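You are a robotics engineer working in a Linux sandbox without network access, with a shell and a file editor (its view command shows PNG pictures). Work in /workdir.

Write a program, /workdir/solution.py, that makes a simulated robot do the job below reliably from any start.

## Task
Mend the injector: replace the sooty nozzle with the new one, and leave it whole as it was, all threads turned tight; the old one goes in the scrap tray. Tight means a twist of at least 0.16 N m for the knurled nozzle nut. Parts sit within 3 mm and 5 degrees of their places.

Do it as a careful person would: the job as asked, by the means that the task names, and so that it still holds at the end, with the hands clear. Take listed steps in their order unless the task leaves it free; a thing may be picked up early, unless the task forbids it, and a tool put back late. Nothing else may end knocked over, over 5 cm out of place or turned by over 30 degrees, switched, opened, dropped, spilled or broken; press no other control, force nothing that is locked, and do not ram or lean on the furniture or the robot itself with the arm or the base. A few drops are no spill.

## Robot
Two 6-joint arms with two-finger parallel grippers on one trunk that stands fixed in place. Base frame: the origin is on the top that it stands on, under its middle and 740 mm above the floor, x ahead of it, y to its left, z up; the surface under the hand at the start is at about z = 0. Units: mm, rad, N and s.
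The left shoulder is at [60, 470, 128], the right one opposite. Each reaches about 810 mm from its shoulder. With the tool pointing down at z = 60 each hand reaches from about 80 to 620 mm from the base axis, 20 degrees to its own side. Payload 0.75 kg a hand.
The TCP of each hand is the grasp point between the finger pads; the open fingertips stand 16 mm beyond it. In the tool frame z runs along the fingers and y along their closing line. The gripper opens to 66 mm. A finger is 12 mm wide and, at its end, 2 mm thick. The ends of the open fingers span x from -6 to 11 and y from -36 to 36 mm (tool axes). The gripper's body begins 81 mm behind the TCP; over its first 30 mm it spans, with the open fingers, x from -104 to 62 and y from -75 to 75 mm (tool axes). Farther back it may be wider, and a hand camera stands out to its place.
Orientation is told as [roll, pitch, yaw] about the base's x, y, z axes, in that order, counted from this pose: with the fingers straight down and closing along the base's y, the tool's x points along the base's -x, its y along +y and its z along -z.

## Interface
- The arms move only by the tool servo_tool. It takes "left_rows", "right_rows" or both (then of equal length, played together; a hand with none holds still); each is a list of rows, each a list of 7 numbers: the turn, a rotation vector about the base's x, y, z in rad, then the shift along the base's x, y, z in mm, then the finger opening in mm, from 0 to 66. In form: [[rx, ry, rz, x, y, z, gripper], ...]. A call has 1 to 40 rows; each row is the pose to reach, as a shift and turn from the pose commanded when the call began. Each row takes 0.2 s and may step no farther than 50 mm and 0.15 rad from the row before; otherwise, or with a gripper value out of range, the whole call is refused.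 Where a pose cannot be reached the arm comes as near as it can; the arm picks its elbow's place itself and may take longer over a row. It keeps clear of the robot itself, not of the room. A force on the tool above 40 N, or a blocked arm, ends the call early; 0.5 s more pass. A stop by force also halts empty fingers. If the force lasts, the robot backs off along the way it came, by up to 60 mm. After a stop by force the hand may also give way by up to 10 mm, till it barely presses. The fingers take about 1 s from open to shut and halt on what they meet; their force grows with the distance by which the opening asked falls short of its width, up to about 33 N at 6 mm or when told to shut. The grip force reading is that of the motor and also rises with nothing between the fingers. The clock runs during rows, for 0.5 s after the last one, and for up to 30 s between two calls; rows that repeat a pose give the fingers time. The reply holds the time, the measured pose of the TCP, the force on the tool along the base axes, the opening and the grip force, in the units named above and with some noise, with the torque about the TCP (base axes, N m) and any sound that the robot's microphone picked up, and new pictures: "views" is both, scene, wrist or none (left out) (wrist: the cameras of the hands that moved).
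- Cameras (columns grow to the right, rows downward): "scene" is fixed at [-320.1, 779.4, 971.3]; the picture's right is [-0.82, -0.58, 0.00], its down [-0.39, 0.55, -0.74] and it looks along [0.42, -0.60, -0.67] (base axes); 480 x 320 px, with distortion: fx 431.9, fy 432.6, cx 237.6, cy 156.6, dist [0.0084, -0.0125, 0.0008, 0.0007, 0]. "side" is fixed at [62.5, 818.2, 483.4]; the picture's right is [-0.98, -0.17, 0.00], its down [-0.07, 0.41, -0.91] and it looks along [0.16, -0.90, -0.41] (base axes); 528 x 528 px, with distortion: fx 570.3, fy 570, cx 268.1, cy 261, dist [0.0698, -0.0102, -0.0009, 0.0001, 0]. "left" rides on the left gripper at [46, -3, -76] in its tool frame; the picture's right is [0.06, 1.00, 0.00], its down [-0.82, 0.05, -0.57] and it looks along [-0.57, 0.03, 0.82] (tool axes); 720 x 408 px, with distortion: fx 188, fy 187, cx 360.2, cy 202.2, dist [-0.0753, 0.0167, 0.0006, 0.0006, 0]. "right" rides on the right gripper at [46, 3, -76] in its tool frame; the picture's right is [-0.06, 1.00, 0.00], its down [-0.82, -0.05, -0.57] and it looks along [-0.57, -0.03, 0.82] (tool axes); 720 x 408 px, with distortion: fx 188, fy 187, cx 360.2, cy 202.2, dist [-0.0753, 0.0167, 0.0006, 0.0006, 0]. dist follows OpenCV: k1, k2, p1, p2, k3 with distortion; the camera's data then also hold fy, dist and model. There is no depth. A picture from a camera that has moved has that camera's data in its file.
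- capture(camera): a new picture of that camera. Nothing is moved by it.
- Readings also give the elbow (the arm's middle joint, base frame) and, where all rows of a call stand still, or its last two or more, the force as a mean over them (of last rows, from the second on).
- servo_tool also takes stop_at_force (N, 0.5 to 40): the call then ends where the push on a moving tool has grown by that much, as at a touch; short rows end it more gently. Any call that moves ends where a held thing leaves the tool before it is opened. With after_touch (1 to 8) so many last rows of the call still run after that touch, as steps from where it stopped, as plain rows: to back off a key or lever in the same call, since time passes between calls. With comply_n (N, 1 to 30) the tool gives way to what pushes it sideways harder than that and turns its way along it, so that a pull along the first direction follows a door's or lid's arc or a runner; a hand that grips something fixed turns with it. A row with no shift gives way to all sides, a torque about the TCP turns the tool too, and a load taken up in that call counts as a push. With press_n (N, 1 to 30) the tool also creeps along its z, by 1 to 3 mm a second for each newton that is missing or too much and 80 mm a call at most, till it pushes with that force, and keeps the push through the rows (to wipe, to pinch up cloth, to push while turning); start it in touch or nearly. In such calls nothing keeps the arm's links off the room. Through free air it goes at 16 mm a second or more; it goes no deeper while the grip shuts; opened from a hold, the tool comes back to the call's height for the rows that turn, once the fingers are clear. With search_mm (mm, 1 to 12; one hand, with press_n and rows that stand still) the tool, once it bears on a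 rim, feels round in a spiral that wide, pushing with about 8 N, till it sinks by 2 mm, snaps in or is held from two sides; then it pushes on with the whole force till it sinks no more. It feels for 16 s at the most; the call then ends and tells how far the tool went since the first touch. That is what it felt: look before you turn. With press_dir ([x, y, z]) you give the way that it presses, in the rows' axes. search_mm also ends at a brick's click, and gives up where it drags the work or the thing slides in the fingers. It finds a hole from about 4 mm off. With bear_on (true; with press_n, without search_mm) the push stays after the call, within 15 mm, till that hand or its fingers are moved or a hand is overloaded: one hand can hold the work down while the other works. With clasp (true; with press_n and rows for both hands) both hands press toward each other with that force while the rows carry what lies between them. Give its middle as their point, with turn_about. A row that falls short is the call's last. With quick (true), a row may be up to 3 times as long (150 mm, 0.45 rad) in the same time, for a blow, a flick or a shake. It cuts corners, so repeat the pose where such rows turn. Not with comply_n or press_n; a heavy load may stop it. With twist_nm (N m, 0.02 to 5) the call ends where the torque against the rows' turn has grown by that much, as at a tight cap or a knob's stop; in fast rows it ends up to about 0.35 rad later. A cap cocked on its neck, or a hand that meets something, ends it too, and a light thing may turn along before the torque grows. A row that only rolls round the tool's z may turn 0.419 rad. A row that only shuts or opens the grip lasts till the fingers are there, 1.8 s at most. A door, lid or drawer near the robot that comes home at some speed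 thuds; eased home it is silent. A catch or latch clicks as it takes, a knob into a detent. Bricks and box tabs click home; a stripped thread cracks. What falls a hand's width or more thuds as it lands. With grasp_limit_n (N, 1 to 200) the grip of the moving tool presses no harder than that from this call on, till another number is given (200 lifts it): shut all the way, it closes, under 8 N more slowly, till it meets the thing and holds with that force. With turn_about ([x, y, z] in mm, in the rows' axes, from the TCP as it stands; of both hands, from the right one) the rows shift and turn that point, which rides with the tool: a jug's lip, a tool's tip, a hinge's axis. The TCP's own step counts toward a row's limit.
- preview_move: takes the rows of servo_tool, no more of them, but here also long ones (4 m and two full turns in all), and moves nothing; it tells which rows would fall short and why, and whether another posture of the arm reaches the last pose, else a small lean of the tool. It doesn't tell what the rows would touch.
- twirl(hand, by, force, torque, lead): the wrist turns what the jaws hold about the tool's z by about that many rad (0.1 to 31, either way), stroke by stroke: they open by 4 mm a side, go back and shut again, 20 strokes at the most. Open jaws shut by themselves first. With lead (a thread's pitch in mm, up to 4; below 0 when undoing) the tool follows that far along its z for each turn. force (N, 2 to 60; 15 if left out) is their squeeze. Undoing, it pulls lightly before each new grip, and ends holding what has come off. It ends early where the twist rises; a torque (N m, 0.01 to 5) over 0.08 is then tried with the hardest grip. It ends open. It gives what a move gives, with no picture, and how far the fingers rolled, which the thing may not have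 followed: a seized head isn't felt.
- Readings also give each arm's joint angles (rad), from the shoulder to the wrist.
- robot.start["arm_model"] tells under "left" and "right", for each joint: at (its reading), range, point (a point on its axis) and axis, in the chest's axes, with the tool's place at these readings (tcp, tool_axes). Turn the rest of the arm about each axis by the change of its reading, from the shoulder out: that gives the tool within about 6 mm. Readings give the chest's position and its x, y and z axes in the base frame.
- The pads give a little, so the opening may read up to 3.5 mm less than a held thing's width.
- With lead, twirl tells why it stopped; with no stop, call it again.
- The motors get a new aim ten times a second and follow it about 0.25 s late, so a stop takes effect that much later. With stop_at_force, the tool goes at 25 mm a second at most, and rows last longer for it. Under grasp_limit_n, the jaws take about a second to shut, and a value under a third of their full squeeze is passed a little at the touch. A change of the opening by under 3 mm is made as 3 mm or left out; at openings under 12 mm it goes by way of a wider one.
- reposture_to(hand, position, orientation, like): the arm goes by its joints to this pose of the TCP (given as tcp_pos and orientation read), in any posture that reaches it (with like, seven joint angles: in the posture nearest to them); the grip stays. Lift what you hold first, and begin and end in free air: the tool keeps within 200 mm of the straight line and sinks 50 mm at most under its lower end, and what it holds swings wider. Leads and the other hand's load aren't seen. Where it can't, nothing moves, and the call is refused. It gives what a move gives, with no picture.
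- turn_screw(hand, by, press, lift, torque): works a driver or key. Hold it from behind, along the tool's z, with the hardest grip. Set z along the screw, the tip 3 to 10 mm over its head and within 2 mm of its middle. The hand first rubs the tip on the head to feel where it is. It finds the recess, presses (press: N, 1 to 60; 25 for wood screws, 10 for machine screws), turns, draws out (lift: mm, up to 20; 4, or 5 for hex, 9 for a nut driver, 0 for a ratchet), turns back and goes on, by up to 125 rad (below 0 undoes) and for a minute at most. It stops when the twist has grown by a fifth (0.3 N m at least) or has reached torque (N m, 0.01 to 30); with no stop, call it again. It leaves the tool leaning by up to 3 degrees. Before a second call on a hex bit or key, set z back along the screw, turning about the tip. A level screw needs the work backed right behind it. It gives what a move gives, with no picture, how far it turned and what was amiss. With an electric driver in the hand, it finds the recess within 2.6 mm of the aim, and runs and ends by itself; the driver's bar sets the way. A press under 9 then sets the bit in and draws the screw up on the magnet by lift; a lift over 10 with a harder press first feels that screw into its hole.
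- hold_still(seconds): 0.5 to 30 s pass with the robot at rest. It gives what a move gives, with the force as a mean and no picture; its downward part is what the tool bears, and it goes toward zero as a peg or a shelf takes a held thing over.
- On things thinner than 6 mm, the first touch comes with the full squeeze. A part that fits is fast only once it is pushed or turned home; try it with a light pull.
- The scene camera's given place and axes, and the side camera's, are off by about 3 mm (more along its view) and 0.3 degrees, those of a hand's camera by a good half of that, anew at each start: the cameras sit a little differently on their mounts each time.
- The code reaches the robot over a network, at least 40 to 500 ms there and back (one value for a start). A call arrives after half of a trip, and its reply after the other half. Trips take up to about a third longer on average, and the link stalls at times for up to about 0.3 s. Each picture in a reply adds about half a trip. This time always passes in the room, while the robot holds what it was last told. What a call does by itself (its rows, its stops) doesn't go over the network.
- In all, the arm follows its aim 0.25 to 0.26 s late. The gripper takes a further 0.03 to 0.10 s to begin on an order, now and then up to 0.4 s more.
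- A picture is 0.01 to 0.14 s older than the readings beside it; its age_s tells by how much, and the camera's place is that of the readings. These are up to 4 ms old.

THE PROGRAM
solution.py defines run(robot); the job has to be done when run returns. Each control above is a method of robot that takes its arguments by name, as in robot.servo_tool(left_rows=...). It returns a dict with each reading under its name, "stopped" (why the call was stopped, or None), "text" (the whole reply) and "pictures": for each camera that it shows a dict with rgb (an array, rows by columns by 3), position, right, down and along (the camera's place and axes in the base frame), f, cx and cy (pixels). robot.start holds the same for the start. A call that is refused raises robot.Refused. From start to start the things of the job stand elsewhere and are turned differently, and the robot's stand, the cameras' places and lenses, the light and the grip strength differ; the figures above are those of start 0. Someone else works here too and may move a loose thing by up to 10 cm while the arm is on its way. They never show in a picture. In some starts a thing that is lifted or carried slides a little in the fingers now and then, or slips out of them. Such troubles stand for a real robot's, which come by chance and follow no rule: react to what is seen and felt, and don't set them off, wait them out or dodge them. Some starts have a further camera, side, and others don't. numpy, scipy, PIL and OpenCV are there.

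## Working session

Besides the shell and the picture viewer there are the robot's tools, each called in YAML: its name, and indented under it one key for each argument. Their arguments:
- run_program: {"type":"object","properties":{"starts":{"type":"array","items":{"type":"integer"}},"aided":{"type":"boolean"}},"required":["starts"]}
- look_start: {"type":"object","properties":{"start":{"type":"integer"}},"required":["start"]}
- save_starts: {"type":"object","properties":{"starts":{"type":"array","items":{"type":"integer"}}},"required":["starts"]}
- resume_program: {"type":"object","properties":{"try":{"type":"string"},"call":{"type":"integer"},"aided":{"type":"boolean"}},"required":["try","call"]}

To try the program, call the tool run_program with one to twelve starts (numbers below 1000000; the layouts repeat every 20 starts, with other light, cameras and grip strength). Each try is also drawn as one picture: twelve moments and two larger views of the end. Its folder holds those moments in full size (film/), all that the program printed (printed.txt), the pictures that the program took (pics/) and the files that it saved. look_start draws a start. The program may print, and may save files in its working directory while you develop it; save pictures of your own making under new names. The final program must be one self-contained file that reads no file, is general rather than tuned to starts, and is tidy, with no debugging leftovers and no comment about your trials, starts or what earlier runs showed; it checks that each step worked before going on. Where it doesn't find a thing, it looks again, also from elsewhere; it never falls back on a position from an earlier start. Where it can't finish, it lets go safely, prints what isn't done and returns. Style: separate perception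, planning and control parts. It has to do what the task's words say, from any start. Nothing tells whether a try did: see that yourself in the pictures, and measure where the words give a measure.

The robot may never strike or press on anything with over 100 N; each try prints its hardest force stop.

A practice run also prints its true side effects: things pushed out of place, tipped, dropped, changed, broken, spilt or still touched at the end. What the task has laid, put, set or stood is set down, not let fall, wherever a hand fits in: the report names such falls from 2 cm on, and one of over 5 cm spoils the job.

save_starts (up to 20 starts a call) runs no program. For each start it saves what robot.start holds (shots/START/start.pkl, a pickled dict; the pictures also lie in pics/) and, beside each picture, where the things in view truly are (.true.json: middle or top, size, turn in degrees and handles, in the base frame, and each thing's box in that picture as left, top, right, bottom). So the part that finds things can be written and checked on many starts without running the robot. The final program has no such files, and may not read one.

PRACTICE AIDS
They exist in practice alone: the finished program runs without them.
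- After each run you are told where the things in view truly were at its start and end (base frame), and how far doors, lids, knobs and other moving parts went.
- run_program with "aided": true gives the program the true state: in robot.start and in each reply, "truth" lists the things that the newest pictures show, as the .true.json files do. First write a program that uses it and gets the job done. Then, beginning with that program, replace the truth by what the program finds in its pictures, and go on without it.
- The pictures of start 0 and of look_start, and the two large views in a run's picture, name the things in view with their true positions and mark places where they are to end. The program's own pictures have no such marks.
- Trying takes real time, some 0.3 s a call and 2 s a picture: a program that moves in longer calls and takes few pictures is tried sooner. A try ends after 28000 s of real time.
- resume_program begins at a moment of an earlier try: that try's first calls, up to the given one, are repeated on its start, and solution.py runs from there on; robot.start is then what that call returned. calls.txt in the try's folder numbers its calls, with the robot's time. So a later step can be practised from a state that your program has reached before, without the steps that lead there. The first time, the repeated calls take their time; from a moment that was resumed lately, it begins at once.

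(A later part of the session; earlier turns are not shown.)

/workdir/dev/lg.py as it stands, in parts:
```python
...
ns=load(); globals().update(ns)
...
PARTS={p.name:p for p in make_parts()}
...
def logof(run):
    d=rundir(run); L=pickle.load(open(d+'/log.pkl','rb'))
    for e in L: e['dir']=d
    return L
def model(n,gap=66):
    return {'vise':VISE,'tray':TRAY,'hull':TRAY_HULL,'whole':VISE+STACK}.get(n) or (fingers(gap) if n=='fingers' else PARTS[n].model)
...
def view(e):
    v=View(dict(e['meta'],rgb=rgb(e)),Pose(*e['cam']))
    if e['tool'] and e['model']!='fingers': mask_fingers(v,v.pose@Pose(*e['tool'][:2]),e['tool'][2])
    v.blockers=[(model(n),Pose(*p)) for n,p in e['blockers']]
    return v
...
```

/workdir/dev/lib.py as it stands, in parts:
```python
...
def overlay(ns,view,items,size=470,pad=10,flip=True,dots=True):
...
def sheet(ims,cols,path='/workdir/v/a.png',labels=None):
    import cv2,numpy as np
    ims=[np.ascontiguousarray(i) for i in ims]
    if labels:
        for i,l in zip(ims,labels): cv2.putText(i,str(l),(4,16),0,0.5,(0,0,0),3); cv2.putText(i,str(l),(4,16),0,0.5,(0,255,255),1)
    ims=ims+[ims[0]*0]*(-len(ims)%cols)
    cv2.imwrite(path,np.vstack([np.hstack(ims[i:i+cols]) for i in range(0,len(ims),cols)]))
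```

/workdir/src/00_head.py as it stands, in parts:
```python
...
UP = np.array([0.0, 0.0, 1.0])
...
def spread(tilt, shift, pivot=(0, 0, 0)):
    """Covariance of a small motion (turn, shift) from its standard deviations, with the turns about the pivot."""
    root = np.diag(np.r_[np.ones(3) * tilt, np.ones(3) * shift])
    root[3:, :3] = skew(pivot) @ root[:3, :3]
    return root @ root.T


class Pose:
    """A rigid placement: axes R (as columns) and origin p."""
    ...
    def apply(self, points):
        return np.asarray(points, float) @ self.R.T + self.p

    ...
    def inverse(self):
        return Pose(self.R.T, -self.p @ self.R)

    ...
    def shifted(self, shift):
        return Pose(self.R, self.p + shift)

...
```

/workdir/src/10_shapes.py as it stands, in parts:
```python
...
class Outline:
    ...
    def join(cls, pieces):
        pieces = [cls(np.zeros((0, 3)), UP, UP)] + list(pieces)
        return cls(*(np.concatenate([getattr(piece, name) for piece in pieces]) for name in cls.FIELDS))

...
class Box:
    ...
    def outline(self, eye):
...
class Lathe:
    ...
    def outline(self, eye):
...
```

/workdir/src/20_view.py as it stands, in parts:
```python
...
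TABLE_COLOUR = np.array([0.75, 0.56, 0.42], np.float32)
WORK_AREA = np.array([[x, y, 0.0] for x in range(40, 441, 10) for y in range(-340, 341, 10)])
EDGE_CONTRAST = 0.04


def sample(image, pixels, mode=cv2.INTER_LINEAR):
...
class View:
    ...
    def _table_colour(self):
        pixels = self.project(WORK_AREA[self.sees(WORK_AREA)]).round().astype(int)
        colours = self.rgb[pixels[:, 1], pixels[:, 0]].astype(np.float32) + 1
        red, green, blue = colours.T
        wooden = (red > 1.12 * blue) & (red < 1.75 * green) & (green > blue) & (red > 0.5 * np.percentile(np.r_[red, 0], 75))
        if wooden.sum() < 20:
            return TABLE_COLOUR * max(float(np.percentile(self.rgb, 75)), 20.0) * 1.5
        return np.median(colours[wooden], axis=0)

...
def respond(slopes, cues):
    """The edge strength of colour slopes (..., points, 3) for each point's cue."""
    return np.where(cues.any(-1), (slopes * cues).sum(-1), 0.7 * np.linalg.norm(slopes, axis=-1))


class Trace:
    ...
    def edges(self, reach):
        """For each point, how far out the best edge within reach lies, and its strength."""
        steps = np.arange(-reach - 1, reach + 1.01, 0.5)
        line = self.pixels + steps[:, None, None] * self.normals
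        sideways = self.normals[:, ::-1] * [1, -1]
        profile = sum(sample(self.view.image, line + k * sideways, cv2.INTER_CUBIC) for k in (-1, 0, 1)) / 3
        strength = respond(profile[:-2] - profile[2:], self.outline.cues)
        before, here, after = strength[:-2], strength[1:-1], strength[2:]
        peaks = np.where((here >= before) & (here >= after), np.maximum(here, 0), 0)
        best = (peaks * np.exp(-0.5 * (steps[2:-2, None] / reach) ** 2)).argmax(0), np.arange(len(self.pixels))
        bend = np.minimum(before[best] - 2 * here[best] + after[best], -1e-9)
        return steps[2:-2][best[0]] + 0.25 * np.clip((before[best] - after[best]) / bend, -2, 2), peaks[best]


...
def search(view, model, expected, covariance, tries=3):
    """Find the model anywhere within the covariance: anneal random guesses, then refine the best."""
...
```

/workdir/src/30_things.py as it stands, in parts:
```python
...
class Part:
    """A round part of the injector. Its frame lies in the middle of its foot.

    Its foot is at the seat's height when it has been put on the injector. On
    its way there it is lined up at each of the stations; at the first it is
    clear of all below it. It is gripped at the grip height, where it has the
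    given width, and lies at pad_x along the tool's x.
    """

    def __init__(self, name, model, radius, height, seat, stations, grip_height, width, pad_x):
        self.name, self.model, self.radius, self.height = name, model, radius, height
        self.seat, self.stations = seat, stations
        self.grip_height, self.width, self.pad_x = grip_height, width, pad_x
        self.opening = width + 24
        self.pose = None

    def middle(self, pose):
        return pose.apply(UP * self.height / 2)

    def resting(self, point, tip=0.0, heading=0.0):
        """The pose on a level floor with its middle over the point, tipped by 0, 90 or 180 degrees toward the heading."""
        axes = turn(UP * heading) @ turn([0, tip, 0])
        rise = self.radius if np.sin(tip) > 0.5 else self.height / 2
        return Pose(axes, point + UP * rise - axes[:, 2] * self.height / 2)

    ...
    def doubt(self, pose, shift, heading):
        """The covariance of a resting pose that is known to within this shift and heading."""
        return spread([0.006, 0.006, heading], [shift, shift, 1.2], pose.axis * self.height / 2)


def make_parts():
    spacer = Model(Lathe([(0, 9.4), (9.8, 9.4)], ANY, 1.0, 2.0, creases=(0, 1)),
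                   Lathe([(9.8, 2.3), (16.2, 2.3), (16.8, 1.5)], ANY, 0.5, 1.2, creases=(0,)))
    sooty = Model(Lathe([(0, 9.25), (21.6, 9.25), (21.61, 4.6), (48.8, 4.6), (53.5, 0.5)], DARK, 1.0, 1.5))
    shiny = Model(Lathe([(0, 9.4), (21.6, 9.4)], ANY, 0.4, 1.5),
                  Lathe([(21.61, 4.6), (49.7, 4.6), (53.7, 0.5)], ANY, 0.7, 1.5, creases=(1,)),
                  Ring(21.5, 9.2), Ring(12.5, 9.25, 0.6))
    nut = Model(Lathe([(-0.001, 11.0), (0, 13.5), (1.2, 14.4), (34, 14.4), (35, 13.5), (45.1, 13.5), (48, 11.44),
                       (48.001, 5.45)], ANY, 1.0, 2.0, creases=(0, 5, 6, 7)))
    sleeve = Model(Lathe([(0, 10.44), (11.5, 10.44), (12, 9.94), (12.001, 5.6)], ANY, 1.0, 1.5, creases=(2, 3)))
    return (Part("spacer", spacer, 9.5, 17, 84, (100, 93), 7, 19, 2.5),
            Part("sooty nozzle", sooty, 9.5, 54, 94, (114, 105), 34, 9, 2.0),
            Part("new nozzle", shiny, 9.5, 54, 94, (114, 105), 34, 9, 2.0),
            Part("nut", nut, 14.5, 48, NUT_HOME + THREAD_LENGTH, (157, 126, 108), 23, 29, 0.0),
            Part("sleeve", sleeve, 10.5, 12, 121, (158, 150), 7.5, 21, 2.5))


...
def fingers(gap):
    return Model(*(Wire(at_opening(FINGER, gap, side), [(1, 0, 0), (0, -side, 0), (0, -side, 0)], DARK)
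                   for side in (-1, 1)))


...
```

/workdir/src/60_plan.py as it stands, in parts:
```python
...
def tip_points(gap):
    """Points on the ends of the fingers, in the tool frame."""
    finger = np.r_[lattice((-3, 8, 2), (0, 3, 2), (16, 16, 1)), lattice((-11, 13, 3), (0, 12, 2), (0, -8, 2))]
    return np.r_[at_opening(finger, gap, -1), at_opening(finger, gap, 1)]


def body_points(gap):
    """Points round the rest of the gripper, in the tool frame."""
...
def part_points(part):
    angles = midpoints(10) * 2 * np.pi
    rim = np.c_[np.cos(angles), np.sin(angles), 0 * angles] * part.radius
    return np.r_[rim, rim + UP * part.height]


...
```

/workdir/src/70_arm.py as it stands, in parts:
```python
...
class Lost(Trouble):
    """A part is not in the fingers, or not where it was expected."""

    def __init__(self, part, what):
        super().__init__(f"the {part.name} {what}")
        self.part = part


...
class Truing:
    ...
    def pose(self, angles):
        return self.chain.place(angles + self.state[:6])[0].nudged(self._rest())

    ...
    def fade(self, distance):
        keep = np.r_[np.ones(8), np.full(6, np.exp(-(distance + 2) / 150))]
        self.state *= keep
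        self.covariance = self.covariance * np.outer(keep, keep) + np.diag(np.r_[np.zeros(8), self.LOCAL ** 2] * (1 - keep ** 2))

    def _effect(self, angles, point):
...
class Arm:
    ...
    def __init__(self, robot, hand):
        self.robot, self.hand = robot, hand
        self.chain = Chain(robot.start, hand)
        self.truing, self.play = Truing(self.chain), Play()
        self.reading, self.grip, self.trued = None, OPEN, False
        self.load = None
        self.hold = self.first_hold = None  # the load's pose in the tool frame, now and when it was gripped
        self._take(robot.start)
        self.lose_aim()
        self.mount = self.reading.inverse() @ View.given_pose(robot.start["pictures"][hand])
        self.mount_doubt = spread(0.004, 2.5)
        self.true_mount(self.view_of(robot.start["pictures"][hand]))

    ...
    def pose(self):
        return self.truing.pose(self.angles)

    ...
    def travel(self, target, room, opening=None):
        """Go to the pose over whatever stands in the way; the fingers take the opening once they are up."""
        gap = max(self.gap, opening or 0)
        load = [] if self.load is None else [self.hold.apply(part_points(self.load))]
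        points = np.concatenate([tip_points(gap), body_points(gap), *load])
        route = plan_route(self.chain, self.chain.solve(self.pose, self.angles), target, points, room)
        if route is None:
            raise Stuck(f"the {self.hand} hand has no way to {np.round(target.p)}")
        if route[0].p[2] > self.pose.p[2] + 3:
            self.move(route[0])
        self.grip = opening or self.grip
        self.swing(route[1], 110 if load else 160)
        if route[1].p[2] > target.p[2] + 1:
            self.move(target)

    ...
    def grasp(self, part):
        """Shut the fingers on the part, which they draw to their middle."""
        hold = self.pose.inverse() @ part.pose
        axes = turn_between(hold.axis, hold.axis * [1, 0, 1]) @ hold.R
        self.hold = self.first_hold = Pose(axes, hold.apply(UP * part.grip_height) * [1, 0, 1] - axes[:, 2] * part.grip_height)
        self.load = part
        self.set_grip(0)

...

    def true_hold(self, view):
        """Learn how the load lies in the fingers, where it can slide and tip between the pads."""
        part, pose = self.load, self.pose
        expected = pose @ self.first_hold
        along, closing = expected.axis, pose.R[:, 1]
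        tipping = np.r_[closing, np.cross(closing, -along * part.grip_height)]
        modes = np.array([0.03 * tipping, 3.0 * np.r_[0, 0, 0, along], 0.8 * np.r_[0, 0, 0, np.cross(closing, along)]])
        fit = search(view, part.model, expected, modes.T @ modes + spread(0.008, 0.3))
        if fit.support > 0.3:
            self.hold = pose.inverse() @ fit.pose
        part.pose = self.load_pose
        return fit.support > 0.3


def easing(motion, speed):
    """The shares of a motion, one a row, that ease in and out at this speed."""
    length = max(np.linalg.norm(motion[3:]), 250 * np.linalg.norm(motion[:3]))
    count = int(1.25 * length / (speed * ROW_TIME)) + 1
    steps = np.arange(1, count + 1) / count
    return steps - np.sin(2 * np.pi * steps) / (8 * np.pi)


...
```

```bash
cd /workdir; for r in runs/021_* runs/020_*; do echo $r $(sed '/carry sleeve/q' $r/trace.txt | grep 'identify' | awk '{print $7}' | tr '\n' ' ') "| min spot" $(grep ' spot ' $r/trace.txt | sed 's/.* spot \(.*\) sup \([0-9.]*\) .*/\2 \1/' | sort | head -3 | tr '\n' ',') "| min hold" $(grep ' true_hold ' $r/trace.txt | sed 's/.* true_hold \(.*\) sup \([0-9.]*\) .*/\2 \1/' | sort | head -3 | tr '\n' ','); done; cat dev/lib.py; cat dev/t3.py
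```

```text
runs/021_start44 sup | min spot 0.01 nut,0.56 sleeve,0.61 sleeve, | min hold 0.60 sleeve,0.70 nut,0.72 sooty nozzle,
runs/021_start45 sup | min spot 0.52 sleeve,0.53 sleeve,0.57 sleeve, | min hold 0.47 sleeve,0.57 sleeve,0.72 new nozzle,
runs/021_start46 sup | min spot 0.41 sleeve,0.47 sleeve,0.49 sleeve, | min hold 0.46 sleeve,0.52 sleeve,0.69 nut,
runs/021_start47 sup | min spot 0.44 sleeve,0.47 sleeve,0.48 sleeve, | min hold 0.40 sleeve,0.57 sleeve,0.66 new nozzle,
runs/021_start48 sup | min spot 0.58 sleeve,0.60 sleeve,0.60 sleeve, | min hold 0.57 sleeve,0.64 new nozzle,0.66 nut,
runs/021_start49 sup | min spot 0.46 sleeve,0.47 sleeve,0.53 sleeve, | min hold 0.39 sleeve,0.54 sleeve,0.64 nut,
runs/021_start50 sup | min spot 0.57 new nozzle,0.58 new nozzle,0.60 sleeve, | min hold 0.63 sleeve,0.63 sleeve,0.65 new nozzle,
runs/021_start51 sup | min spot 0.57 new nozzle,0.62 new nozzle,0.62 sleeve, | min hold 0.65 sleeve,0.72 sleeve,0.73 new nozzle,
runs/020_start0 sup | min spot 0.60 sleeve,0.61 sleeve,0.62 new nozzle, | min hold 0.14 sooty nozzle,0.32 sooty nozzle,0.52 sooty nozzle,
runs/020_start2 sup | min spot 0.57 nut,0.57 sleeve,0.59 sleeve, | min hold 0.67 nut,0.67 sleeve,0.68 sooty nozzle,
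import glob,pickle,sys
def load(*names,ns=None):
    ns={} if ns is None else ns
    for f in sorted(glob.glob('/workdir/src/*.py')):
        if not names or any(f.split('/')[-1].startswith(n) for n in names): exec(compile(open(f).read(),f,'exec'),ns)
    return ns
def overlay(ns,view,items,size=470,pad=10,flip=True,dots=True):
    import cv2,numpy as np
    us=[ns['Trace'](view,m,p).pixels for m,p in items]
    u=np.concatenate(us)
    if len(u)==0: return np.zeros((size,size,3),np.uint8)
    c=(u.min(0)+u.max(0))/2; h=(u.max(0)-u.min(0)).max()/2+pad; z=size/(2*h)
    M=np.array([[z,0,size/2-c[0]*z],[0,z,size/2-c[1]*z]])
    im=cv2.warpAffine(np.clip(view.image[...,::-1]*255,0,255).astype(np.uint8),M,(size,size),flags=cv2.INTER_CUBIC)
    for k,u in enumerate(us if dots else []):
        for q in u*z+M[:,2]: cv2.circle(im,(int(round(q[0])),int(round(q[1]))),1,[(0,255,0),(255,0,255),(255,255,0)][k%3],-1)
    return np.ascontiguousarray(im[::-1,::-1]) if flip else im
def sheet(ims,cols,path='/workdir/v/a.png',labels=None):
    import cv2,numpy as np
    ims=[np.ascontiguousarray(i) for i in ims]
    if labels:
        for i,l in zip(ims,labels): cv2.putText(i,str(l),(4,16),0,0.5,(0,0,0),3); cv2.putText(i,str(l),(4,16),0,0.5,(0,255,255),1)
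    ims=ims+[ims[0]*0]*(-len(ims)%cols)
    cv2.imwrite(path,np.vstack([np.hstack(ims[i:i+cols]) for i in range(0,len(ims),cols)]))
from lg import *
def survey_views(L):
    es=[e for e in L if e['who']=='true_on'][:4]; vs=[view(e) for e in es]
    for e,v in zip(es,vs):
        if e['support']>0.5 and e['count']>40: v.pose=Pose(*e['expected'])@Pose(*e['fit']).inverse()@v.pose
    return vs,Pose(*es[0]['expected'])
if __name__=='__main__':
  ims=[]
  for r in sys.argv[1:]:
    L=logof(r); vs,vise=survey_views(L); n=[e for e in L if e['who']=='true_on'][3]['n'][0]
    for k in (n+1,n+2):
        f=files(L[0]['dir']).get(k)
        if f and '_s' in f.split('/')[-1]: vs.append(View(picture(f)))
    b=Bench(); b.vise=vise; b.assume_whole()
    for v in vs: v.blockers=b.blockers()
    b.tray=find_tray(vs); print(r,len(vs),b.tray.p,[ (np.round(x.p) if x else None) for x in [find_tray([v]) for v in vs]])
    for v in vs: v.blockers=b.blockers()
    bare,cov=chart_table(vs)
    im=np.zeros((*bare.shape,3),np.uint8); im[bare]=(80,140,190); im[cov]=(255,255,255)
    c,seen=top_down(vs[0],0); a=np.uint8(np.clip(c[...,::-1]*255,0,255))*seen[...,None]
    c,seen=top_down(vs[2],0); a2=np.uint8(np.clip(c[...,::-1]*255,0,255))*seen[...,None]
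    c,seen=top_down(vs[4],0); a3=np.uint8(np.clip(c[...,::-1]*255,0,255))*seen[...,None]
    ims+=[x[::-1,::-1] for x in (im,a,a2,a3)]
  sheet(ims,4)
```

```bash
cd /workdir; grep -h 'true_hold sooty\|spot sooty' runs/020_start0/trace.txt | cut -c1-170; grep -h 'spot sleeve\|hold sleeve' runs/021_start4[679]/trace.txt | sed 's/  */ /g' | awk '$8<0.53' | cut -c1-150; for r in runs/021_* runs/020_*; do grep -h identify $r/trace.txt | sed 's/  */ /g' | cut -c1-60; done
```

```text
  260 c159    #286 spot sooty nozzle sup 0.72 n 62 d [ 0.3 -0.6 -0.2] [-0.1 -0.1  0. ] foot [267.8  50.3  93.8] err [ 0.2 -0.5 -0.2] tilt 0.1/0
  263 c161    #288 spot sooty nozzle sup 0.76 n 64 d [0.2 0.1 0.2] [-0.1 -0.1 -0. ] foot [268.   50.5  93.9] err [ 0.5 -0.3 -0.1] tilt 0.1/0
  268 c166    #290 spot sooty nozzle sup 0.77 n 68 d [-0.1 -0.1 -0.1] [-0.1  0.1  0. ] foot [267.9  50.5  93.9] err [ 0.4 -0.3 -0.1] tilt 0.1/0
  276 c174    #292 true_hold sooty nozzle sup 0.52 n 30 d [-0.7  1.1 -0.4] [ 1.2  0.6 -0. ] foot [268.4  50.9 137.4] err [ 1.1 -1.4 16.4] tilt 0.8/0
  282 c177    #294 true_hold sooty nozzle sup 0.32 n 32 d [-1.5  0.7  0.7] [0.9 1.9 0. ] foot [194.8 233.2  36.1] err [ 0.7 -1.  18.1] tilt 1.1/1
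  284 c179    #297 true_hold sooty nozzle sup 0.14 n 29 d [-0.2  0.1  0.3] [ 0.1  0.3 -0. ] foot [199.9 228.2  19.1] err [ 2.4 -2.9 15.1] tilt 2.6/4
  297 c191    #300 true_hold sooty nozzle sup 0.65 n 15 d [-1.5  1.   0.2] [ 0.6  1.4 -0. ] foot [197.5 230.4   1.7] err [ 1.6 -1.1 -2.3] tilt 1.2/0
  303 c195    #302 spot sooty nozzle sup 0.85 n 64 d [-2.   0.8 -0.2] [ 0.1 -0.  -0. ] foot [195.  231.5   3.8] err [-0.5 -0.4 -0.2] tilt 0.1/0
 43 c16 #250 identify new nozzle sup 0.63 n 141 d [-0. 0.1 -
 394 c257 #566 identify nut sup 0.69 n 133 d [-0. 0.2 -0.4] 
 45 c16 #248 identify new nozzle sup 0.64 n 147 d [ 0. 0. -0
 42 c15 #226 identify new nozzle sup 0.52 n 141 d [ 0. 0. -0
 45 c15 #209 identify new nozzle sup 0.51 n 141 d [-0.1 0. -
 45 c15 #259 identify new nozzle sup 0.59 n 141 d [ 0. 0. -0
 51 c16 #257 identify new nozzle sup 0.56 n 141 d [-0.1 0. -
 50 c16 #239 identify new nozzle sup 0.62 n 149 d [-0. 0.1 -
 50 c16 #288 identify new nozzle sup 0.61 n 141 d [-0.1 -0. 
 54 c24 #246 identify new nozzle sup 0.65 n 141 d [-0. 0. -0
 46 c15 #270 identify new nozzle sup 0.57 n 141 d [ 0. -0. -
```

```bash
cd /workdir; sed -n '/carry sooty/,/hover spacer/p' runs/020_start0/trace.txt | sed 's/  */ /g' | cut -c1-150 | grep -v true_on; cd dev; python3 lg.py 020_start0 290,292,294,297,300,302 6 260
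```

```text
 253 c156 > carry sooty nozzle cost 1 left lean -0 goal [195.9 232.2 4. ] [0. 0. 1.]
 253 c156 > pick left sooty nozzle 
 260 c158 < travel 2 calls None p [267.8 49.8 178. ] q6 0.01 miss [ 0.6 -0.7 2. ] [-0.5 -0.2 -0.3] F [-3.6, 7.0, -0.6] gap 32.8
 260 c159 #286 spot sooty nozzle sup 0.72 n 62 d [ 0.3 -0.6 -0.2] [-0.1 -0.1 0. ] foot [267.8 50.3 93.8] err [ 0.2 -0.5 -0.2] tilt 0.1/0
 263 c161 #288 spot sooty nozzle sup 0.76 n 64 d [0.2 0.1 0.2] [-0.1 -0.1 -0. ] foot [268. 50.5 93.9] err [ 0.5 -0.3 -0.1] tilt 0.1/0
 265 c163 < slide 2 calls 1.00 p [269.7 48.1 137.5] q6 0.00 miss [-0.9 0.8 0.4] [ 0.5 0.1 -0.1] F [7.1, -15.1, 2.0] gap 32.8
 268 c165 < settle 2 calls None p [269.1 48.4 137.3] q6 -0.00 miss [-0.3 0.4 0.6] [-0.1 -0.2 0.1] F [-5.5, 12.4, -3.7] gap 32.8
 268 c166 #290 spot sooty nozzle sup 0.77 n 68 d [-0.1 -0.1 -0.1] [-0.1 0.1 0. ] foot [267.9 50.5 93.9] err [ 0.4 -0.3 -0.1] tilt 0.1/0
 269 c167 < grasp 1 calls None p [269.1 48.3 137.3] q6 0.00 F [1.0, 0.6, 4.5] gap 8.1
 269 c167 > lift left
 276 c173 < slide 6 calls 1.00 p [269.6 48.2 181.2] q6 0.00 miss [-0.6 0.2 -1.9] [0.1 0.1 0. ] F [-1.0, 1.7, -7.1] gap 8.1
 276 c174 #292 true_hold sooty nozzle sup 0.52 n 30 d [-0.7 1.1 -0.4] [ 1.2 0.6 -0. ] foot [268.4 50.9 137.4] err [ 1.1 -1.4 16.4] tilt 0.8/0
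 276 c174 > place left [195.9 232.2 4. ]
 276 c174 > bring left [195.9 232.2 4. ] 32.00
 281 c175 < travel 1 calls None p [199.3 230.8 83.1] q6 0.60 miss [-1.1 0.4 -3.2] [ 0.9 0.6 -0.1] F [4.3, -9.8, -1.6] gap 8.1
 282 c177 #294 true_hold sooty nozzle sup 0.32 n 32 d [-1.5 0.7 0.7] [0.9 1.9 0. ] foot [194.8 233.2 36.1] err [ 0.7 -1. 18.1] tilt 1.1/1
 282 c177 #295 fit_tray hull sup 0.87 n 35 d [-1. -0.1 -2. ] [-0.1 0.1 0.6] 
 282 c177 < follow_tray 0 calls 1.03 (array([202.3, 231.2, 0. ]), [203.0, 234.0, 13.0])
 282 c177 < settle 0 calls None p [197.4 231.6 78.9] q6 0.61 miss [ 1.1 -1.1 -0.1] [-0.8 -0.8 0.1] F [-4.2, 7.6, -2.6] gap 8.1
 284 c179 #297 true_hold sooty nozzle sup 0.14 n 29 d [-0.2 0.1 0.3] [ 0.1 0.3 -0. ] foot [199.9 228.2 19.1] err [ 2.4 -2.9 15.1] tilt 2.6/4
 284 c179 #298 fit_tray hull sup 0.84 n 45 d [ 0.3 2.2 -0.1] [ 0. 0. -0.] 
 284 c179 < follow_tray 0 calls 2.25 (array([202.6, 233.4, 0. ]), [203.0, 234.0, 12.0])
 289 c183 < settle 4 calls None p [198.7 230.7 59. ] q6 0.61 miss [-0.8 1. -3.1] [ 0.7 -0. -0.3] F [-4.1, 4.6, 22.5] gap 8.1
 297 c190 < slide 7 calls 0.00 p [199.3 229.5 45. ] q6 0.62 miss [-1.7 2. -1.1] [0.5 0.4 0.2] F [1.6, 0.1, 26.7] gap 8.1
 297 c191 #300 true_hold sooty nozzle sup 0.65 n 15 d [-1.5 1. 0.2] [ 0.6 1.4 -0. ] foot [197.5 230.4 1.7] err [ 1.6 -1.1 -2.3] tilt 1.2/0
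 297 c191 > release left
 298 c192 < roll 1 calls 1.00 p [199.3 229.7 45.1] q6 0.62 F [-1.6, 2.9, 11.6] gap 8.1
 303 c195 #302 spot sooty nozzle sup 0.85 n 64 d [-2. 0.8 -0.2] [ 0.1 -0. -0. ] foot [195. 231.5 3.8] err [-0.5 -0.4 -0.2] tilt 0.1/0
 303 c195 > hover spacer [267.5 50.9 84. ]
```

View /workdir/v/a.png

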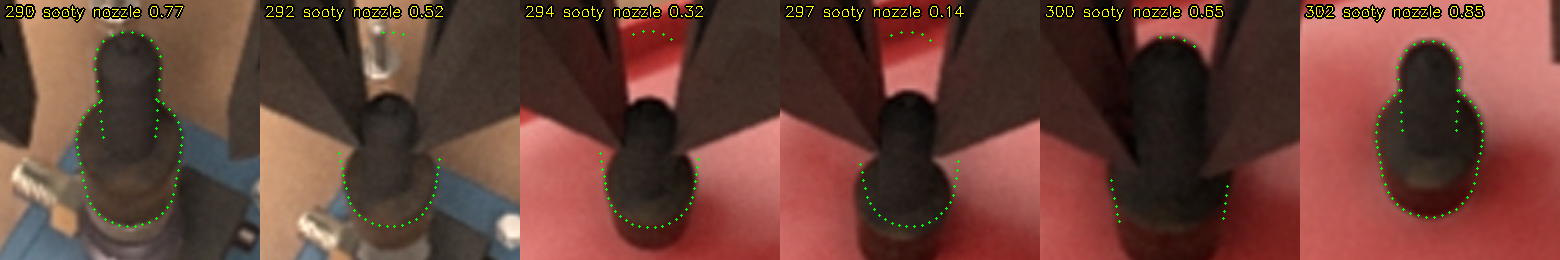

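```bash
cd /workdir; for r in 46 47 49; do grep -h 'spot sleeve\|hold sleeve' runs/021_start$r/trace.txt | sed 's/  */ /g' | awk '{printf "%s:%s ", $3,$7} END{print ""}'; done; cd dev; cat > sh.py <<'E'
from lg import *
# sh.py RUN:idx,idx RUN:idx ... -> overlays and raw
ims=[];labels=[]
for a in sys.argv[2:]:
    r,ks=a.split(':'); L=logof(r)
    for k in ks.split(','):
        e=L[int(k)]; v=view(e); m=model(e['model'],e['tool'][2] if e['tool'] else 66)
        for d in (True,False): ims.append(overlay(ns,v,[(m,Pose(*e['fit']))],240,dots=d)); labels.append('%s %.2f'%(k,e['support']) if d else '')
sheet(ims,int(sys.argv[1]),labels=labels)
E
python3 - <<'E'
from lg import *
for r in (46,47,49,45):
    L=logof('021_start%d'%r); print(r,[i for i,e in enumerate(L) if e['model']=='sleeve' and e['support']<0.5 and e['who'] in('spot','true_hold')])
E
```

```text
#228:0.62 #230:0.64 #232:0.66 #234:0.77 #236:0.76 #238:0.46 #240:0.52 #242:0.50 #341:0.49 #343:0.41 #345:0.47 #347:0.78 #349:0.81 #351:0.79 #353:0.78 #355:0.81 
#211:0.61 #213:0.68 #215:0.65 #217:0.78 #219:0.76 #221:0.40 #223:0.57 #225:0.50 #313:0.48 #315:0.44 #317:0.47 #319:0.72 #321:0.79 #323:0.76 #325:0.69 #327:0.81 
#259:0.64 #261:0.80 #263:0.73 #265:0.79 #267:0.75 #269:0.54 #271:0.39 #273:0.53 #367:0.60 #369:0.46 #371:0.47 #373:0.75 #375:0.80 #377:0.78 #379:0.91 #381:0.73 
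46 [238, 341, 343, 345]
47 [221, 313, 315, 317]
49 [271, 369, 371]
45 [262]
```

```bash
cd /workdir/dev; python3 sh.py 6 021_start46:238,343,232 021_start47:221,315,225 021_start49:271,369,381
```

```text
(no output)
```

View /workdir/v/a.png

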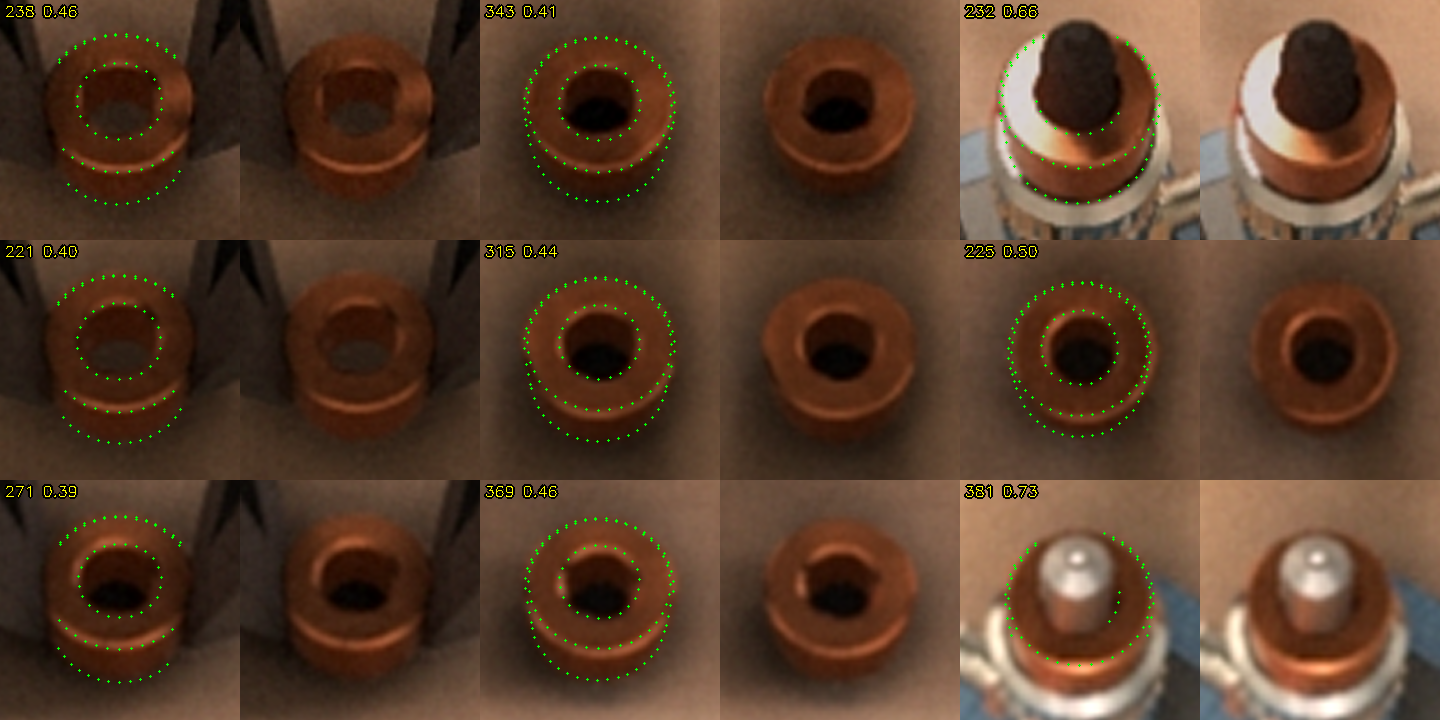

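```bash
cd /workdir; python3 - <<'E'
import re
p='src/20_view.py'; s=open(p).read()
s=s.replace("""        strength = respond(profile[:-2] - profile[2:], self.outline.cues)
""","""        shade = np.clip(profile.mean((0, 2)) / TABLE_COLOUR.mean(), 0.25, 1)
        strength = respond(profile[:-2] - profile[2:], self.outline.cues) / shade ** SHADE
""").replace("EDGE_CONTRAST = 0.04\n","EDGE_CONTRAST = 0.04\nSHADE = 0.0\n")
open(p,'w').write(s)
E
cd dev; cat > t5.py <<'E'
from lg import *
import collections
runs=sys.argv[2:]; res=collections.defaultdict(list)
cases=[]
for r in runs:
    L=logof(r); vise=Pose(*[e for e in L if e['who']=='true_on'][0]['expected'])
    for e in L:
        if e['who'] in('spot','true_hold') and e['support']>0.2:
            v=view(e); p=PARTS[e['model']]; ex=Pose(*e['expected']); on=ex.p[2]>60
            cases.append(((e['who'],e['model'],'inj' if on else 'tab'),v,p,ex,e['cov']))
            if e['who']=='spot' and not on: cases.append((('NEG',e['model'],'tab'),v,p,ex.shifted(v.pose.R[:,0]*[1,1,0]*28),e['cov']))
            if e['who']=='spot' and on:
                nxt={'spacer':['new nozzle','sooty nozzle','nut','sleeve'],'new nozzle':['nut','sleeve'],'sooty nozzle':['nut','sleeve'],'nut':['sleeve']}.get(e['model'],[])
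                for n in nxt:
                    v2=view(e); v2.blockers=v2.blockers+[(p.model,Pose(*e['fit']))]; q=PARTS[n]; ex=vise.shifted(UP*q.seat)
                    cases.append((('NEG',n,'inj on '+e['model']),v2,q,ex,q.doubt(ex,1.5,0.03)))
for sh in map(float,sys.argv[1].split(',')):
    ns['SHADE']=sh
    for k,v,p,ex,cov in cases: res[k,sh].append(search(v,p.model,ex,cov,1).support)
for k in sorted({k for k,_ in res}):
    print('%-45s'%str(k),' | '.join('%.2f %.2f %.2f'%(min(a),np.median(a),max(a)) for (kk,sh),a in res.items() if kk==k))
E
time python3 t5.py 0,0.5,1 021_start4{4,5,6,7,8,9} 021_start5{0,1}
```

```text
bash:  4595 Killed                     python3 t5.py 0,0.5,1 021_start4{4,5,6,7,8,9} 021_start5{0,1}

real	3m48.795s
user	0m15.921s
sys	0m38.951s
```

```bash
cd /workdir/dev; free -m | head -2; python3 - <<'E'
s=open('t5.py').read()
s=s.replace("cases=[]\n","""class C:
    def append(s,c):
        k,v,p,ex,cov=c
        for sh in map(float,sys.argv[1].split(',')):
            ns['SHADE']=sh; res[k,sh].append(search(v,p.model,ex,cov,1).support)
cases=C()
""")
i=s.index("for sh in map(float,sys.argv[1].split(',')):\n    ns['SHADE']=sh\n    for"); j=s.index("for k in sorted")
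open('t5.py','w').write(s[:i]+s[j:])
E
time python3 t5.py 0,0.5,1 021_start4{4,5,6,7,8,9} 021_start5{0,1}
```

```text
               total        used        free      shared  buff/cache   available
Mem:            3984         267        3801          13          78        3716
('NEG', 'new nozzle', 'inj on spacer')        0.22 0.25 0.31 | 0.22 0.26 0.34 | 0.22 0.27 0.36
('NEG', 'new nozzle', 'tab')                  0.01 0.03 0.18 | 0.01 0.05 0.23 | 0.02 0.07 0.28
('NEG', 'nut', 'inj on new nozzle')           0.29 0.36 0.46 | 0.36 0.39 0.51 | 0.34 0.40 0.52
('NEG', 'nut', 'inj on sooty nozzle')         0.10 0.22 0.45 | 0.15 0.26 0.50 | 0.19 0.32 0.53
('NEG', 'nut', 'inj on spacer')               0.20 0.26 0.33 | 0.24 0.30 0.37 | 0.29 0.33 0.40
('NEG', 'nut', 'tab')                         0.07 0.14 0.24 | 0.07 0.15 0.26 | 0.09 0.18 0.28
('NEG', 'sleeve', 'inj on new nozzle')        0.36 0.42 0.48 | 0.39 0.42 0.50 | 0.39 0.43 0.51
('NEG', 'sleeve', 'inj on nut')               0.40 0.52 0.70 | 0.41 0.53 0.72 | 0.41 0.54 0.71
('NEG', 'sleeve', 'inj on sooty nozzle')      0.06 0.23 0.42 | 0.09 0.28 0.49 | 0.13 0.34 0.51
('NEG', 'sleeve', 'inj on spacer')            0.12 0.22 0.30 | 0.14 0.25 0.35 | 0.15 0.27 0.40
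('NEG', 'sleeve', 'tab')                      0.01 0.05 0.14 | 0.01 0.11 0.22 | 0.02 0.18 0.42
('NEG', 'sooty nozzle', 'inj on spacer')      0.15 0.25 0.31 | 0.16 0.26 0.32 | 0.17 0.30 0.36
('NEG', 'sooty nozzle', 'tab')                0.02 0.04 0.08 | 0.02 0.05 0.08 | 0.02 0.07 0.09
('spot', 'new nozzle', 'inj')                 0.57 0.63 0.68 | 0.58 0.64 0.69 | 0.59 0.65 0.68
('spot', 'new nozzle', 'tab')                 0.56 0.63 0.74 | 0.59 0.65 0.77 | 0.61 0.67 0.78
('spot', 'nut', 'inj')                        0.60 0.70 0.80 | 0.61 0.72 0.81 | 0.63 0.72 0.82
('spot', 'nut', 'tab')                        0.62 0.68 0.77 | 0.65 0.72 0.79 | 0.66 0.73 0.81
('spot', 'sleeve', 'inj')                     0.61 0.70 0.84 | 0.61 0.70 0.84 | 0.61 0.70 0.84
('spot', 'sleeve', 'tab')                     0.41 0.58 0.71 | 0.53 0.63 0.74 | 0.56 0.64 0.74
('spot', 'sooty nozzle', 'inj')               0.60 0.74 0.94 | 0.61 0.75 0.94 | 0.62 0.76 0.94
('spot', 'sooty nozzle', 'tab')               0.77 0.86 0.97 | 0.81 0.89 0.97 | 0.81 0.91 0.97
('spot', 'spacer', 'inj')                     0.73 0.84 0.88 | 0.73 0.85 0.88 | 0.74 0.85 0.88
('true_hold', 'new nozzle', 'inj')            0.65 0.74 0.78 | 0.66 0.76 0.80 | 0.67 0.77 0.81
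('true_hold', 'new nozzle', 'tab')            0.63 0.72 0.76 | 0.66 0.74 0.78 | 0.69 0.76 0.80
('true_hold', 'nut', 'inj')                   0.67 0.78 0.85 | 0.68 0.78 0.86 | 0.69 0.79 0.86
('true_hold', 'nut', 'tab')                   0.64 0.73 0.85 | 0.65 0.75 0.86 | 0.66 0.76 0.87
('true_hold', 'sleeve', 'inj')                0.73 0.78 0.91 | 0.74 0.79 0.91 | 0.74 0.80 0.91
('true_hold', 'sleeve', 'tab')                0.39 0.71 0.82 | 0.55 0.76 0.83 | 0.62 0.77 0.84
('true_hold', 'sooty nozzle', 'inj')          0.72 0.85 0.98 | 0.72 0.86 0.98 | 0.72 0.87 0.98
('true_hold', 'sooty nozzle', 'tab')          0.80 0.96 0.99 | 0.82 0.96 0.99 | 0.83 0.96 0.99
real	1m40.925s
user	2m18.770s
sys	0m0.673s
```

```bash
cd /workdir; grep -A2 'mean_twist' runs/021_start48/trace.txt | tail -4 | cut -c1-150; grep -A2 'mean_twist' runs/021_start46/trace.txt | tail -3 | cut -c1-150; sed -n '1,3p;398,406p' runs/021_start48/calls.txt | cut -c1-200; cp solution.py /tmp/sol_dev.py; cat > solution.py <<'E'
import numpy as np
from scipy.spatial.transform import Rotation
def run(robot):
    r=robot.start; h='left' if r['left_finger_gap']<30 else 'right'; out=[]
    for k in range(70):
        R=Rotation.from_euler('xyz',r[h+'_orientation']).as_matrix(); up=R[:,2]
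        step=0.008 if k<30 else 0.025
        row=[*map(float,up*step),0,0,0,0]; t=[]
        for j in range(3):
            r=robot.servo_tool(**{h+'_rows':[row if j==0 else [0]*7]}); t.append(up@r[h+'_torque'])
        out.append('%.3f:%.2f'%(r[h+'_joint angles'][6],np.mean(t)))
    print(' '.join(out))
E
```

```text
  518 c398    < mean_twist 3 calls 0.23 q6 0.913 p [179.6  51.5 107. ]
  521 c402    < mean_twist 3 calls 0.28 q6 0.870 p [179.6  51.5 107. ]
  522 c403   < roll 1 calls 1.00 p [179.5  51.5 107. ] q6 0.87  F [-1.4, 5.5, -1.6] gap 28.0
  526 c406   #360 true_on vise sup 0.90 n 145 d [-0.2  0.1  0.1] [0.  0.1 0. ] 
  510 c358    < mean_twist 3 calls 0.30 q6 0.655 p [227.1   1.5 105.5]
  511 c359   < roll 1 calls 1.00 p [227.1   1.5 105.5] q6 0.66  F [0.0, -0.5, -1.1] gap 27.9
  515 c362   #338 true_on vise sup 0.90 n 123 d [0.6 0.1 0.2] [-0.  -0.1 -0.1] 
1 7.4 s servo_tool
2 10.2 s servo_tool
3 10.3 s capture
398 518.1 s servo_tool
399 518.9 s servo_tool
400 519.7 s servo_tool
401 520.5 s servo_tool
402 521.2 s servo_tool
403 522.4 s servo_tool
404 523.6 s servo_tool
405 525.8 s servo_tool
406 525.9 s capture
```

resume_program:
  try: "021_start48"
  call: 402
  aided: true

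```text
start 48: the program ran to its end; ended at 686 s after 210 calls; force stops 0; side effects: ij nut is still touched; picture: runs/022_start48/film.png
truly, at the start (base frame, mm): new nozzle middle [105.0, -75.0, 27.0], turned -167.0 degrees; copper sealing sleeve middle [175.0, 50.0, 127.0], turned -90.0 degrees; knurled nozzle nut middle [175.0, 50.0, 97.0], turned -90.0 degrees; sooty nozzle middle [175.0, 50.0, 121.0], turned -90.0 degrees; scrap top [41.0, 152.0, 4.0], turned -104.0 degrees; leaflet middle [434.0, 13.0, 133.0], turned -103.0 degrees; scrap tray middle [41.0, 152.0, 13.0], turned -104.0 degrees
truly, at the end (base frame, mm): new nozzle middle [175.0, 50.0, 121.0], turned 135.0 degrees; copper sealing sleeve middle [180.0, 175.0, 6.0], turned -26.0 degrees; knurled nozzle nut middle [175.0, 50.0, 98.0], turned 70.0 degrees; sooty nozzle middle [43.0, 149.0, 31.0], turned -52.0 degrees; scrap top [41.0, 152.0, 4.0], turned -104.0 degrees; scrap tray middle [41.0, 152.0, 13.0], turned -104.0 degrees; leaflet middle [434.0, 13.0, 133.0], turned -103.0 degrees
0.869:0.12 0.871:-0.00 0.871:-0.10 0.871:-0.08 0.878:-0.19 0.883:-0.30 0.885:-0.32 0.897:-0.29 0.911:-0.22 0.916:-0.30 0.920:-0.29 0.925:-0.29 0.937:-0.29 0.941:-0.27 0.963:-0.23 0.965:-0.19 0.969:-0.25 0.983:-0.22 0.990:-0.24 1.004:-0.20 1.004:-0.22 1.014:-0.24 1.030:-0.18 1.031:-0.21 1.042:-0.22 1.051:-0.23 1.059:-0.19 1.059:-0.21 1.077:-0.16 1.077:-0.20 1.117:-0.11 1.141:-0.14 1.175:-0.07 1.192:-0.09 1.222:-0.05 1.237:-0.08 1.271:-0.05 1.295:-0.03 1.319:-0.04 1.347:-0.03 1.374:-0.02 1.398:-0.01 1.428:-0.01 1.443:-0.08 1.478:-0.03 1.499:-0.05 1.525:-0.04 1.550:-0.04 1.576:-0.02 1.600:-0.02 1.632:-0.01 1.653:-0.02 1.682:-0.03 1.707:-0.04 1.731:-0.05 1.754:-0.04 1.787:-0.02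 1.805:-0.09 1.834:-0.03 1.859:-0.03 1.883:-0.03 1.915:-0.03 1.930:-0.07 1.958:-0.03 1.984:0.00 2.014:-0.03 2.040:-0.03 2.065:-0.02 2.089:-0.04 2.114:-0.04
```

```bash
cd /workdir
python3 - <<'E'
def sub(p,a,b,n=1):
    s=open(p).read(); assert s.count(a)>=1,(p,a); open(p,'w').write(s.replace(a,b))
sub('src/20_view.py',"SHADE = 0.0\n","")
sub('src/20_view.py',"/ shade ** SHADE","/ np.sqrt(shade)")
sub('src/20_view.py',"""        wooden = (red > 1.12 * blue) & (red < 1.75 * green) & (green > blue) & (red > 0.5 * np.percentile(np.r_[red, 0], 75))
""","""        lit = red > 0.5 * np.percentile(np.r_[red, 0], 75)
        wooden = lit & (red > 1.12 * blue) & (red < 1.75 * green) & (green > blue)
""")
# things
sub('src/30_things.py','''    given width, and lies at pad_x along the tool's x.
    """

    def __init__(self, name, model, radius, height, seat, stations, grip_height, width, pad_x):
        self.name, self.model, self.radius, self.height = name, model, radius, height
''','''    given width, and lies at pad_x along the tool's x. Ends are the tips at
    which it can stand and that make a difference.
    """

    def __init__(self, name, model, radius, height, seat, stations, grip_height, width, pad_x, ends=(0,), copper=False):
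        self.name, self.model, self.radius, self.height = name, model, radius, height
        self.ends, self.copper = ends, copper
''')
sub('src/30_things.py','''        self.pose = None
''','''        self.pose = None  # None while it is not known
        self.last_place = None
''')
sub('src/30_things.py','''        """The pose on a level floor with its middle over the point, tipped by 0, 90 or 180 degrees toward the heading."""''','''        """The pose with its middle over a point of the floor, tipped by 0, 90 or 180 degrees toward the heading."""''')
sub('src/30_things.py','(114, 105), 34, 9, 2.0)','(126, 114, 105), 34, 9, 2.0)')
sub('src/30_things.py','23, 29, 0.0),','23, 29, 0.0, ends=(0, np.pi)),')
sub('src/30_things.py','7.5, 21, 2.5))','7.5, 21, 2.5, copper=True))')
# arm
sub('src/70_arm.py','''        self.covariance = self.covariance * np.outer(keep, keep) + np.diag(np.r_[np.zeros(8), self.LOCAL ** 2] * (1 - keep ** 2))
''','''        self.covariance *= np.outer(keep, keep)
        self.covariance += np.diag(np.r_[np.zeros(8), self.LOCAL ** 2] * (1 - keep ** 2))
''')
sub('src/70_arm.py','''        self.hold = self.first_hold = None  # the load's pose in the tool frame, now and when it was gripped
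''','''        self.hold = None  # the load's pose in the tool frame
''')
sub('src/70_arm.py','''        self.hold = self.first_hold = Pose(axes, hold.apply(UP * part.grip_height) * [1, 0, 1] - axes[:, 2] * part.grip_height)
        self.load = part
''','''        gripped = hold.apply(UP * part.grip_height) * [1, 0, 1]
        self.load, self.hold = part, Pose(axes, gripped - axes[:, 2] * part.grip_height)
''')
s=open('src/70_arm.py').read(); i=s.index('    def true_hold'); j=s.index('def easing')
s=s[:i]+'''    def true_hold(self, view):
        """Learn how the load lies in the fingers."""
        fit = fit_held(view, self.load, self.load_pose, self.pose)
        if fit is not None:
            self.hold = self.pose.inverse() @ fit.pose
        self.load.pose = self.load_pose


'''+s[j:]
open('src/70_arm.py','w').write(s)
sub('src/70_arm.py','''        """Go to the pose over whatever stands in the way; the fingers take the opening once they are up."""
        gap = max(self.gap, opening or 0)
        load = [] if self.load is None else [self.hold.apply(part_points(self.load))]
        points = np.concatenate([tip_points(gap), body_points(gap), *load])
''','''        """Go to the pose over whatever stands in the way; empty fingers take the opening once they are up."""
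        load = []
        if self.load is not None:
            load, opening = [self.hold.apply(part_points(self.load)) + UP * sag for sag in (0, 10)], None
        gap = max(self.gap, opening or 0)
        points = np.concatenate([tip_points(gap), body_points(gap), *load])
''')
sub('src/70_arm.py','''    """A part is not in the fingers, or not where it was expected."""

    def __init__(self, part, what):
        super().__init__(f"the {part.name} {what}")
        self.part = part
''','''    """A part is not in the fingers, or not where it was expected."""

    def __init__(self, part, what):
        super().__init__(f"the {part.name} {what}")
        self.part = part
''')
E
grep -n "first_hold" src/*.py
```

```text
(no output)
```

```bash
cd /workdir; python3 - <<'E'
def sub(p,a,b,n=1):
    s=open(p).read(); assert s.count(a)>=1,(p,a); open(p,'w').write(s.replace(a,b))
sub('src/70_arm.py','''        self.hold = None  # the load's pose in the tool frame
''','''        self.hold = self.first_hold = None  # the load's pose in the tool frame, now and when it was gripped
''')
sub('src/70_arm.py','''        self.load, self.hold = part, Pose(axes, gripped - axes[:, 2] * part.grip_height)
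''','''        self.hold = self.first_hold = Pose(axes, gripped - axes[:, 2] * part.grip_height)
        self.load = part
''')
sub('src/70_arm.py','fit_held(view, self.load, self.load_pose, self.pose)','fit_held(view, self.load, self.pose @ self.first_hold, self.pose.R[:, 1])')
s=open('src/40_survey.py').read()
s+='''

def fit_held(view, part, gripped, closing):
    """The fit of a part that was gripped at this pose and may since have slid and tipped between the pads, or None."""
    along, fits = gripped.axis, []
    across = np.cross(closing, along)
    for slide in np.arange(0, part.height - part.grip_height + 2, 6):
        tipping = np.r_[closing, across * -(part.grip_height + slide)]
        modes = np.array([0.035 * tipping, 3.0 * np.r_[0, 0, 0, along], (0.8 + abs(across[2])) * np.r_[0, 0, 0, across]])
        fit = search(view, part.model, gripped.shifted(-slide * along), modes.T @ modes + spread(0.008, 0.3), 2)
        fits.append((fit.support - 0.004 * slide, fit))
    score, fit = max(fits, key=lambda option: option[0])
    return fit if score > 0.35 else None
'''
open('src/40_survey.py','w').write(s)
E
cd dev; cat > t6.py <<'E'
from lg import *
NAMES={'sooty nozzle':'sooty nozzle','new nozzle':'new nozzle','nut':'knurled nozzle nut','sleeve':'copper sealing sleeve'}
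for r in sys.argv[1:]:
    L=logof(r); s=''
    for i,e in enumerate(L):
        if e['who']=='true_hold':
            v=view(e); p=PARTS[e['model']]; ex=Pose(*e['expected']); tool=v.pose@Pose(*e['tool'][:2])
            f=fit_held(v,p,ex,tool.R[:,1]); t=[t for t in e['truth'] if NAMES[p.name] in t['name'] and 'centre' in t]
            if not t: continue
            if f is None: s+=' [%d none]'%i; continue
            dz=p.middle(f.pose)[2]-t[0]['centre'][2]; sl=ex.p[2]-f.pose.p[2]
            if abs(dz)>1.8 or abs(sl)>2.5: s+=' [%d %s sup %.2f slide %.1f err %.1f]'%(i,p.name,f.support,sl,dz)
    print(r,s)
E
time python3 t6.py 020_start0 020_start2 021_start4{4,5,6,7,8,9} 021_start5{0,1}
```

```text
020_start0  [276 nut sup 0.83 slide -2.6 err -1.3] [278 nut sup 0.82 slide -2.6 err -0.8] [280 nut sup 0.80 slide -2.6 err -0.9] [282 nut sup 0.76 slide -2.6 err -1.3] [292 sooty nozzle sup 0.75 slide 17.0 err -0.2] [294 sooty nozzle sup 0.88 slide 16.5 err 0.9] [297 sooty nozzle sup 0.55 slide 12.9 err 1.8] [300 sooty nozzle sup 0.74 slide -0.3 err -2.2]
020_start2  [335 sooty nozzle sup 0.87 slide 2.1 err -2.6]
021_start44  [610 sleeve sup 0.81 slide 2.6 err -1.1]
021_start45  [294 sooty nozzle sup 0.97 slide 2.5 err -0.4] [315 new nozzle sup 0.78 slide -2.6 err 0.2]
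021_start46 
021_start47  [276 new nozzle sup 0.72 slide -1.6 err -2.1]
021_start48 
021_start49  [267 sleeve sup 0.80 slide -0.3 err -1.9] [330 new nozzle sup 0.72 slide -0.9 err -3.5] [332 new nozzle sup 0.75 slide -0.6 err -1.9] [336 new nozzle sup 0.78 slide -0.5 err -1.8] [379 sleeve sup 0.91 slide 0.6 err -1.9]
021_start50  [309 new nozzle sup 0.75 slide 0.4 err -2.5] [311 new nozzle sup 0.67 slide -0.1 err -1.8] [313 new nozzle sup 0.66 slide 0.2 err -1.9]
021_start51  [298 sleeve sup 0.80 slide 0.5 err -2.7] [367 new nozzle sup 0.76 slide 3.9 err -1.2] [369 new nozzle sup 0.80 slide 3.5 err -1.0] [412 sleeve sup 0.90 slide 2.5 err -0.9]
real	1m12.257s
user	1m48.034s
sys	0m0.497s
```

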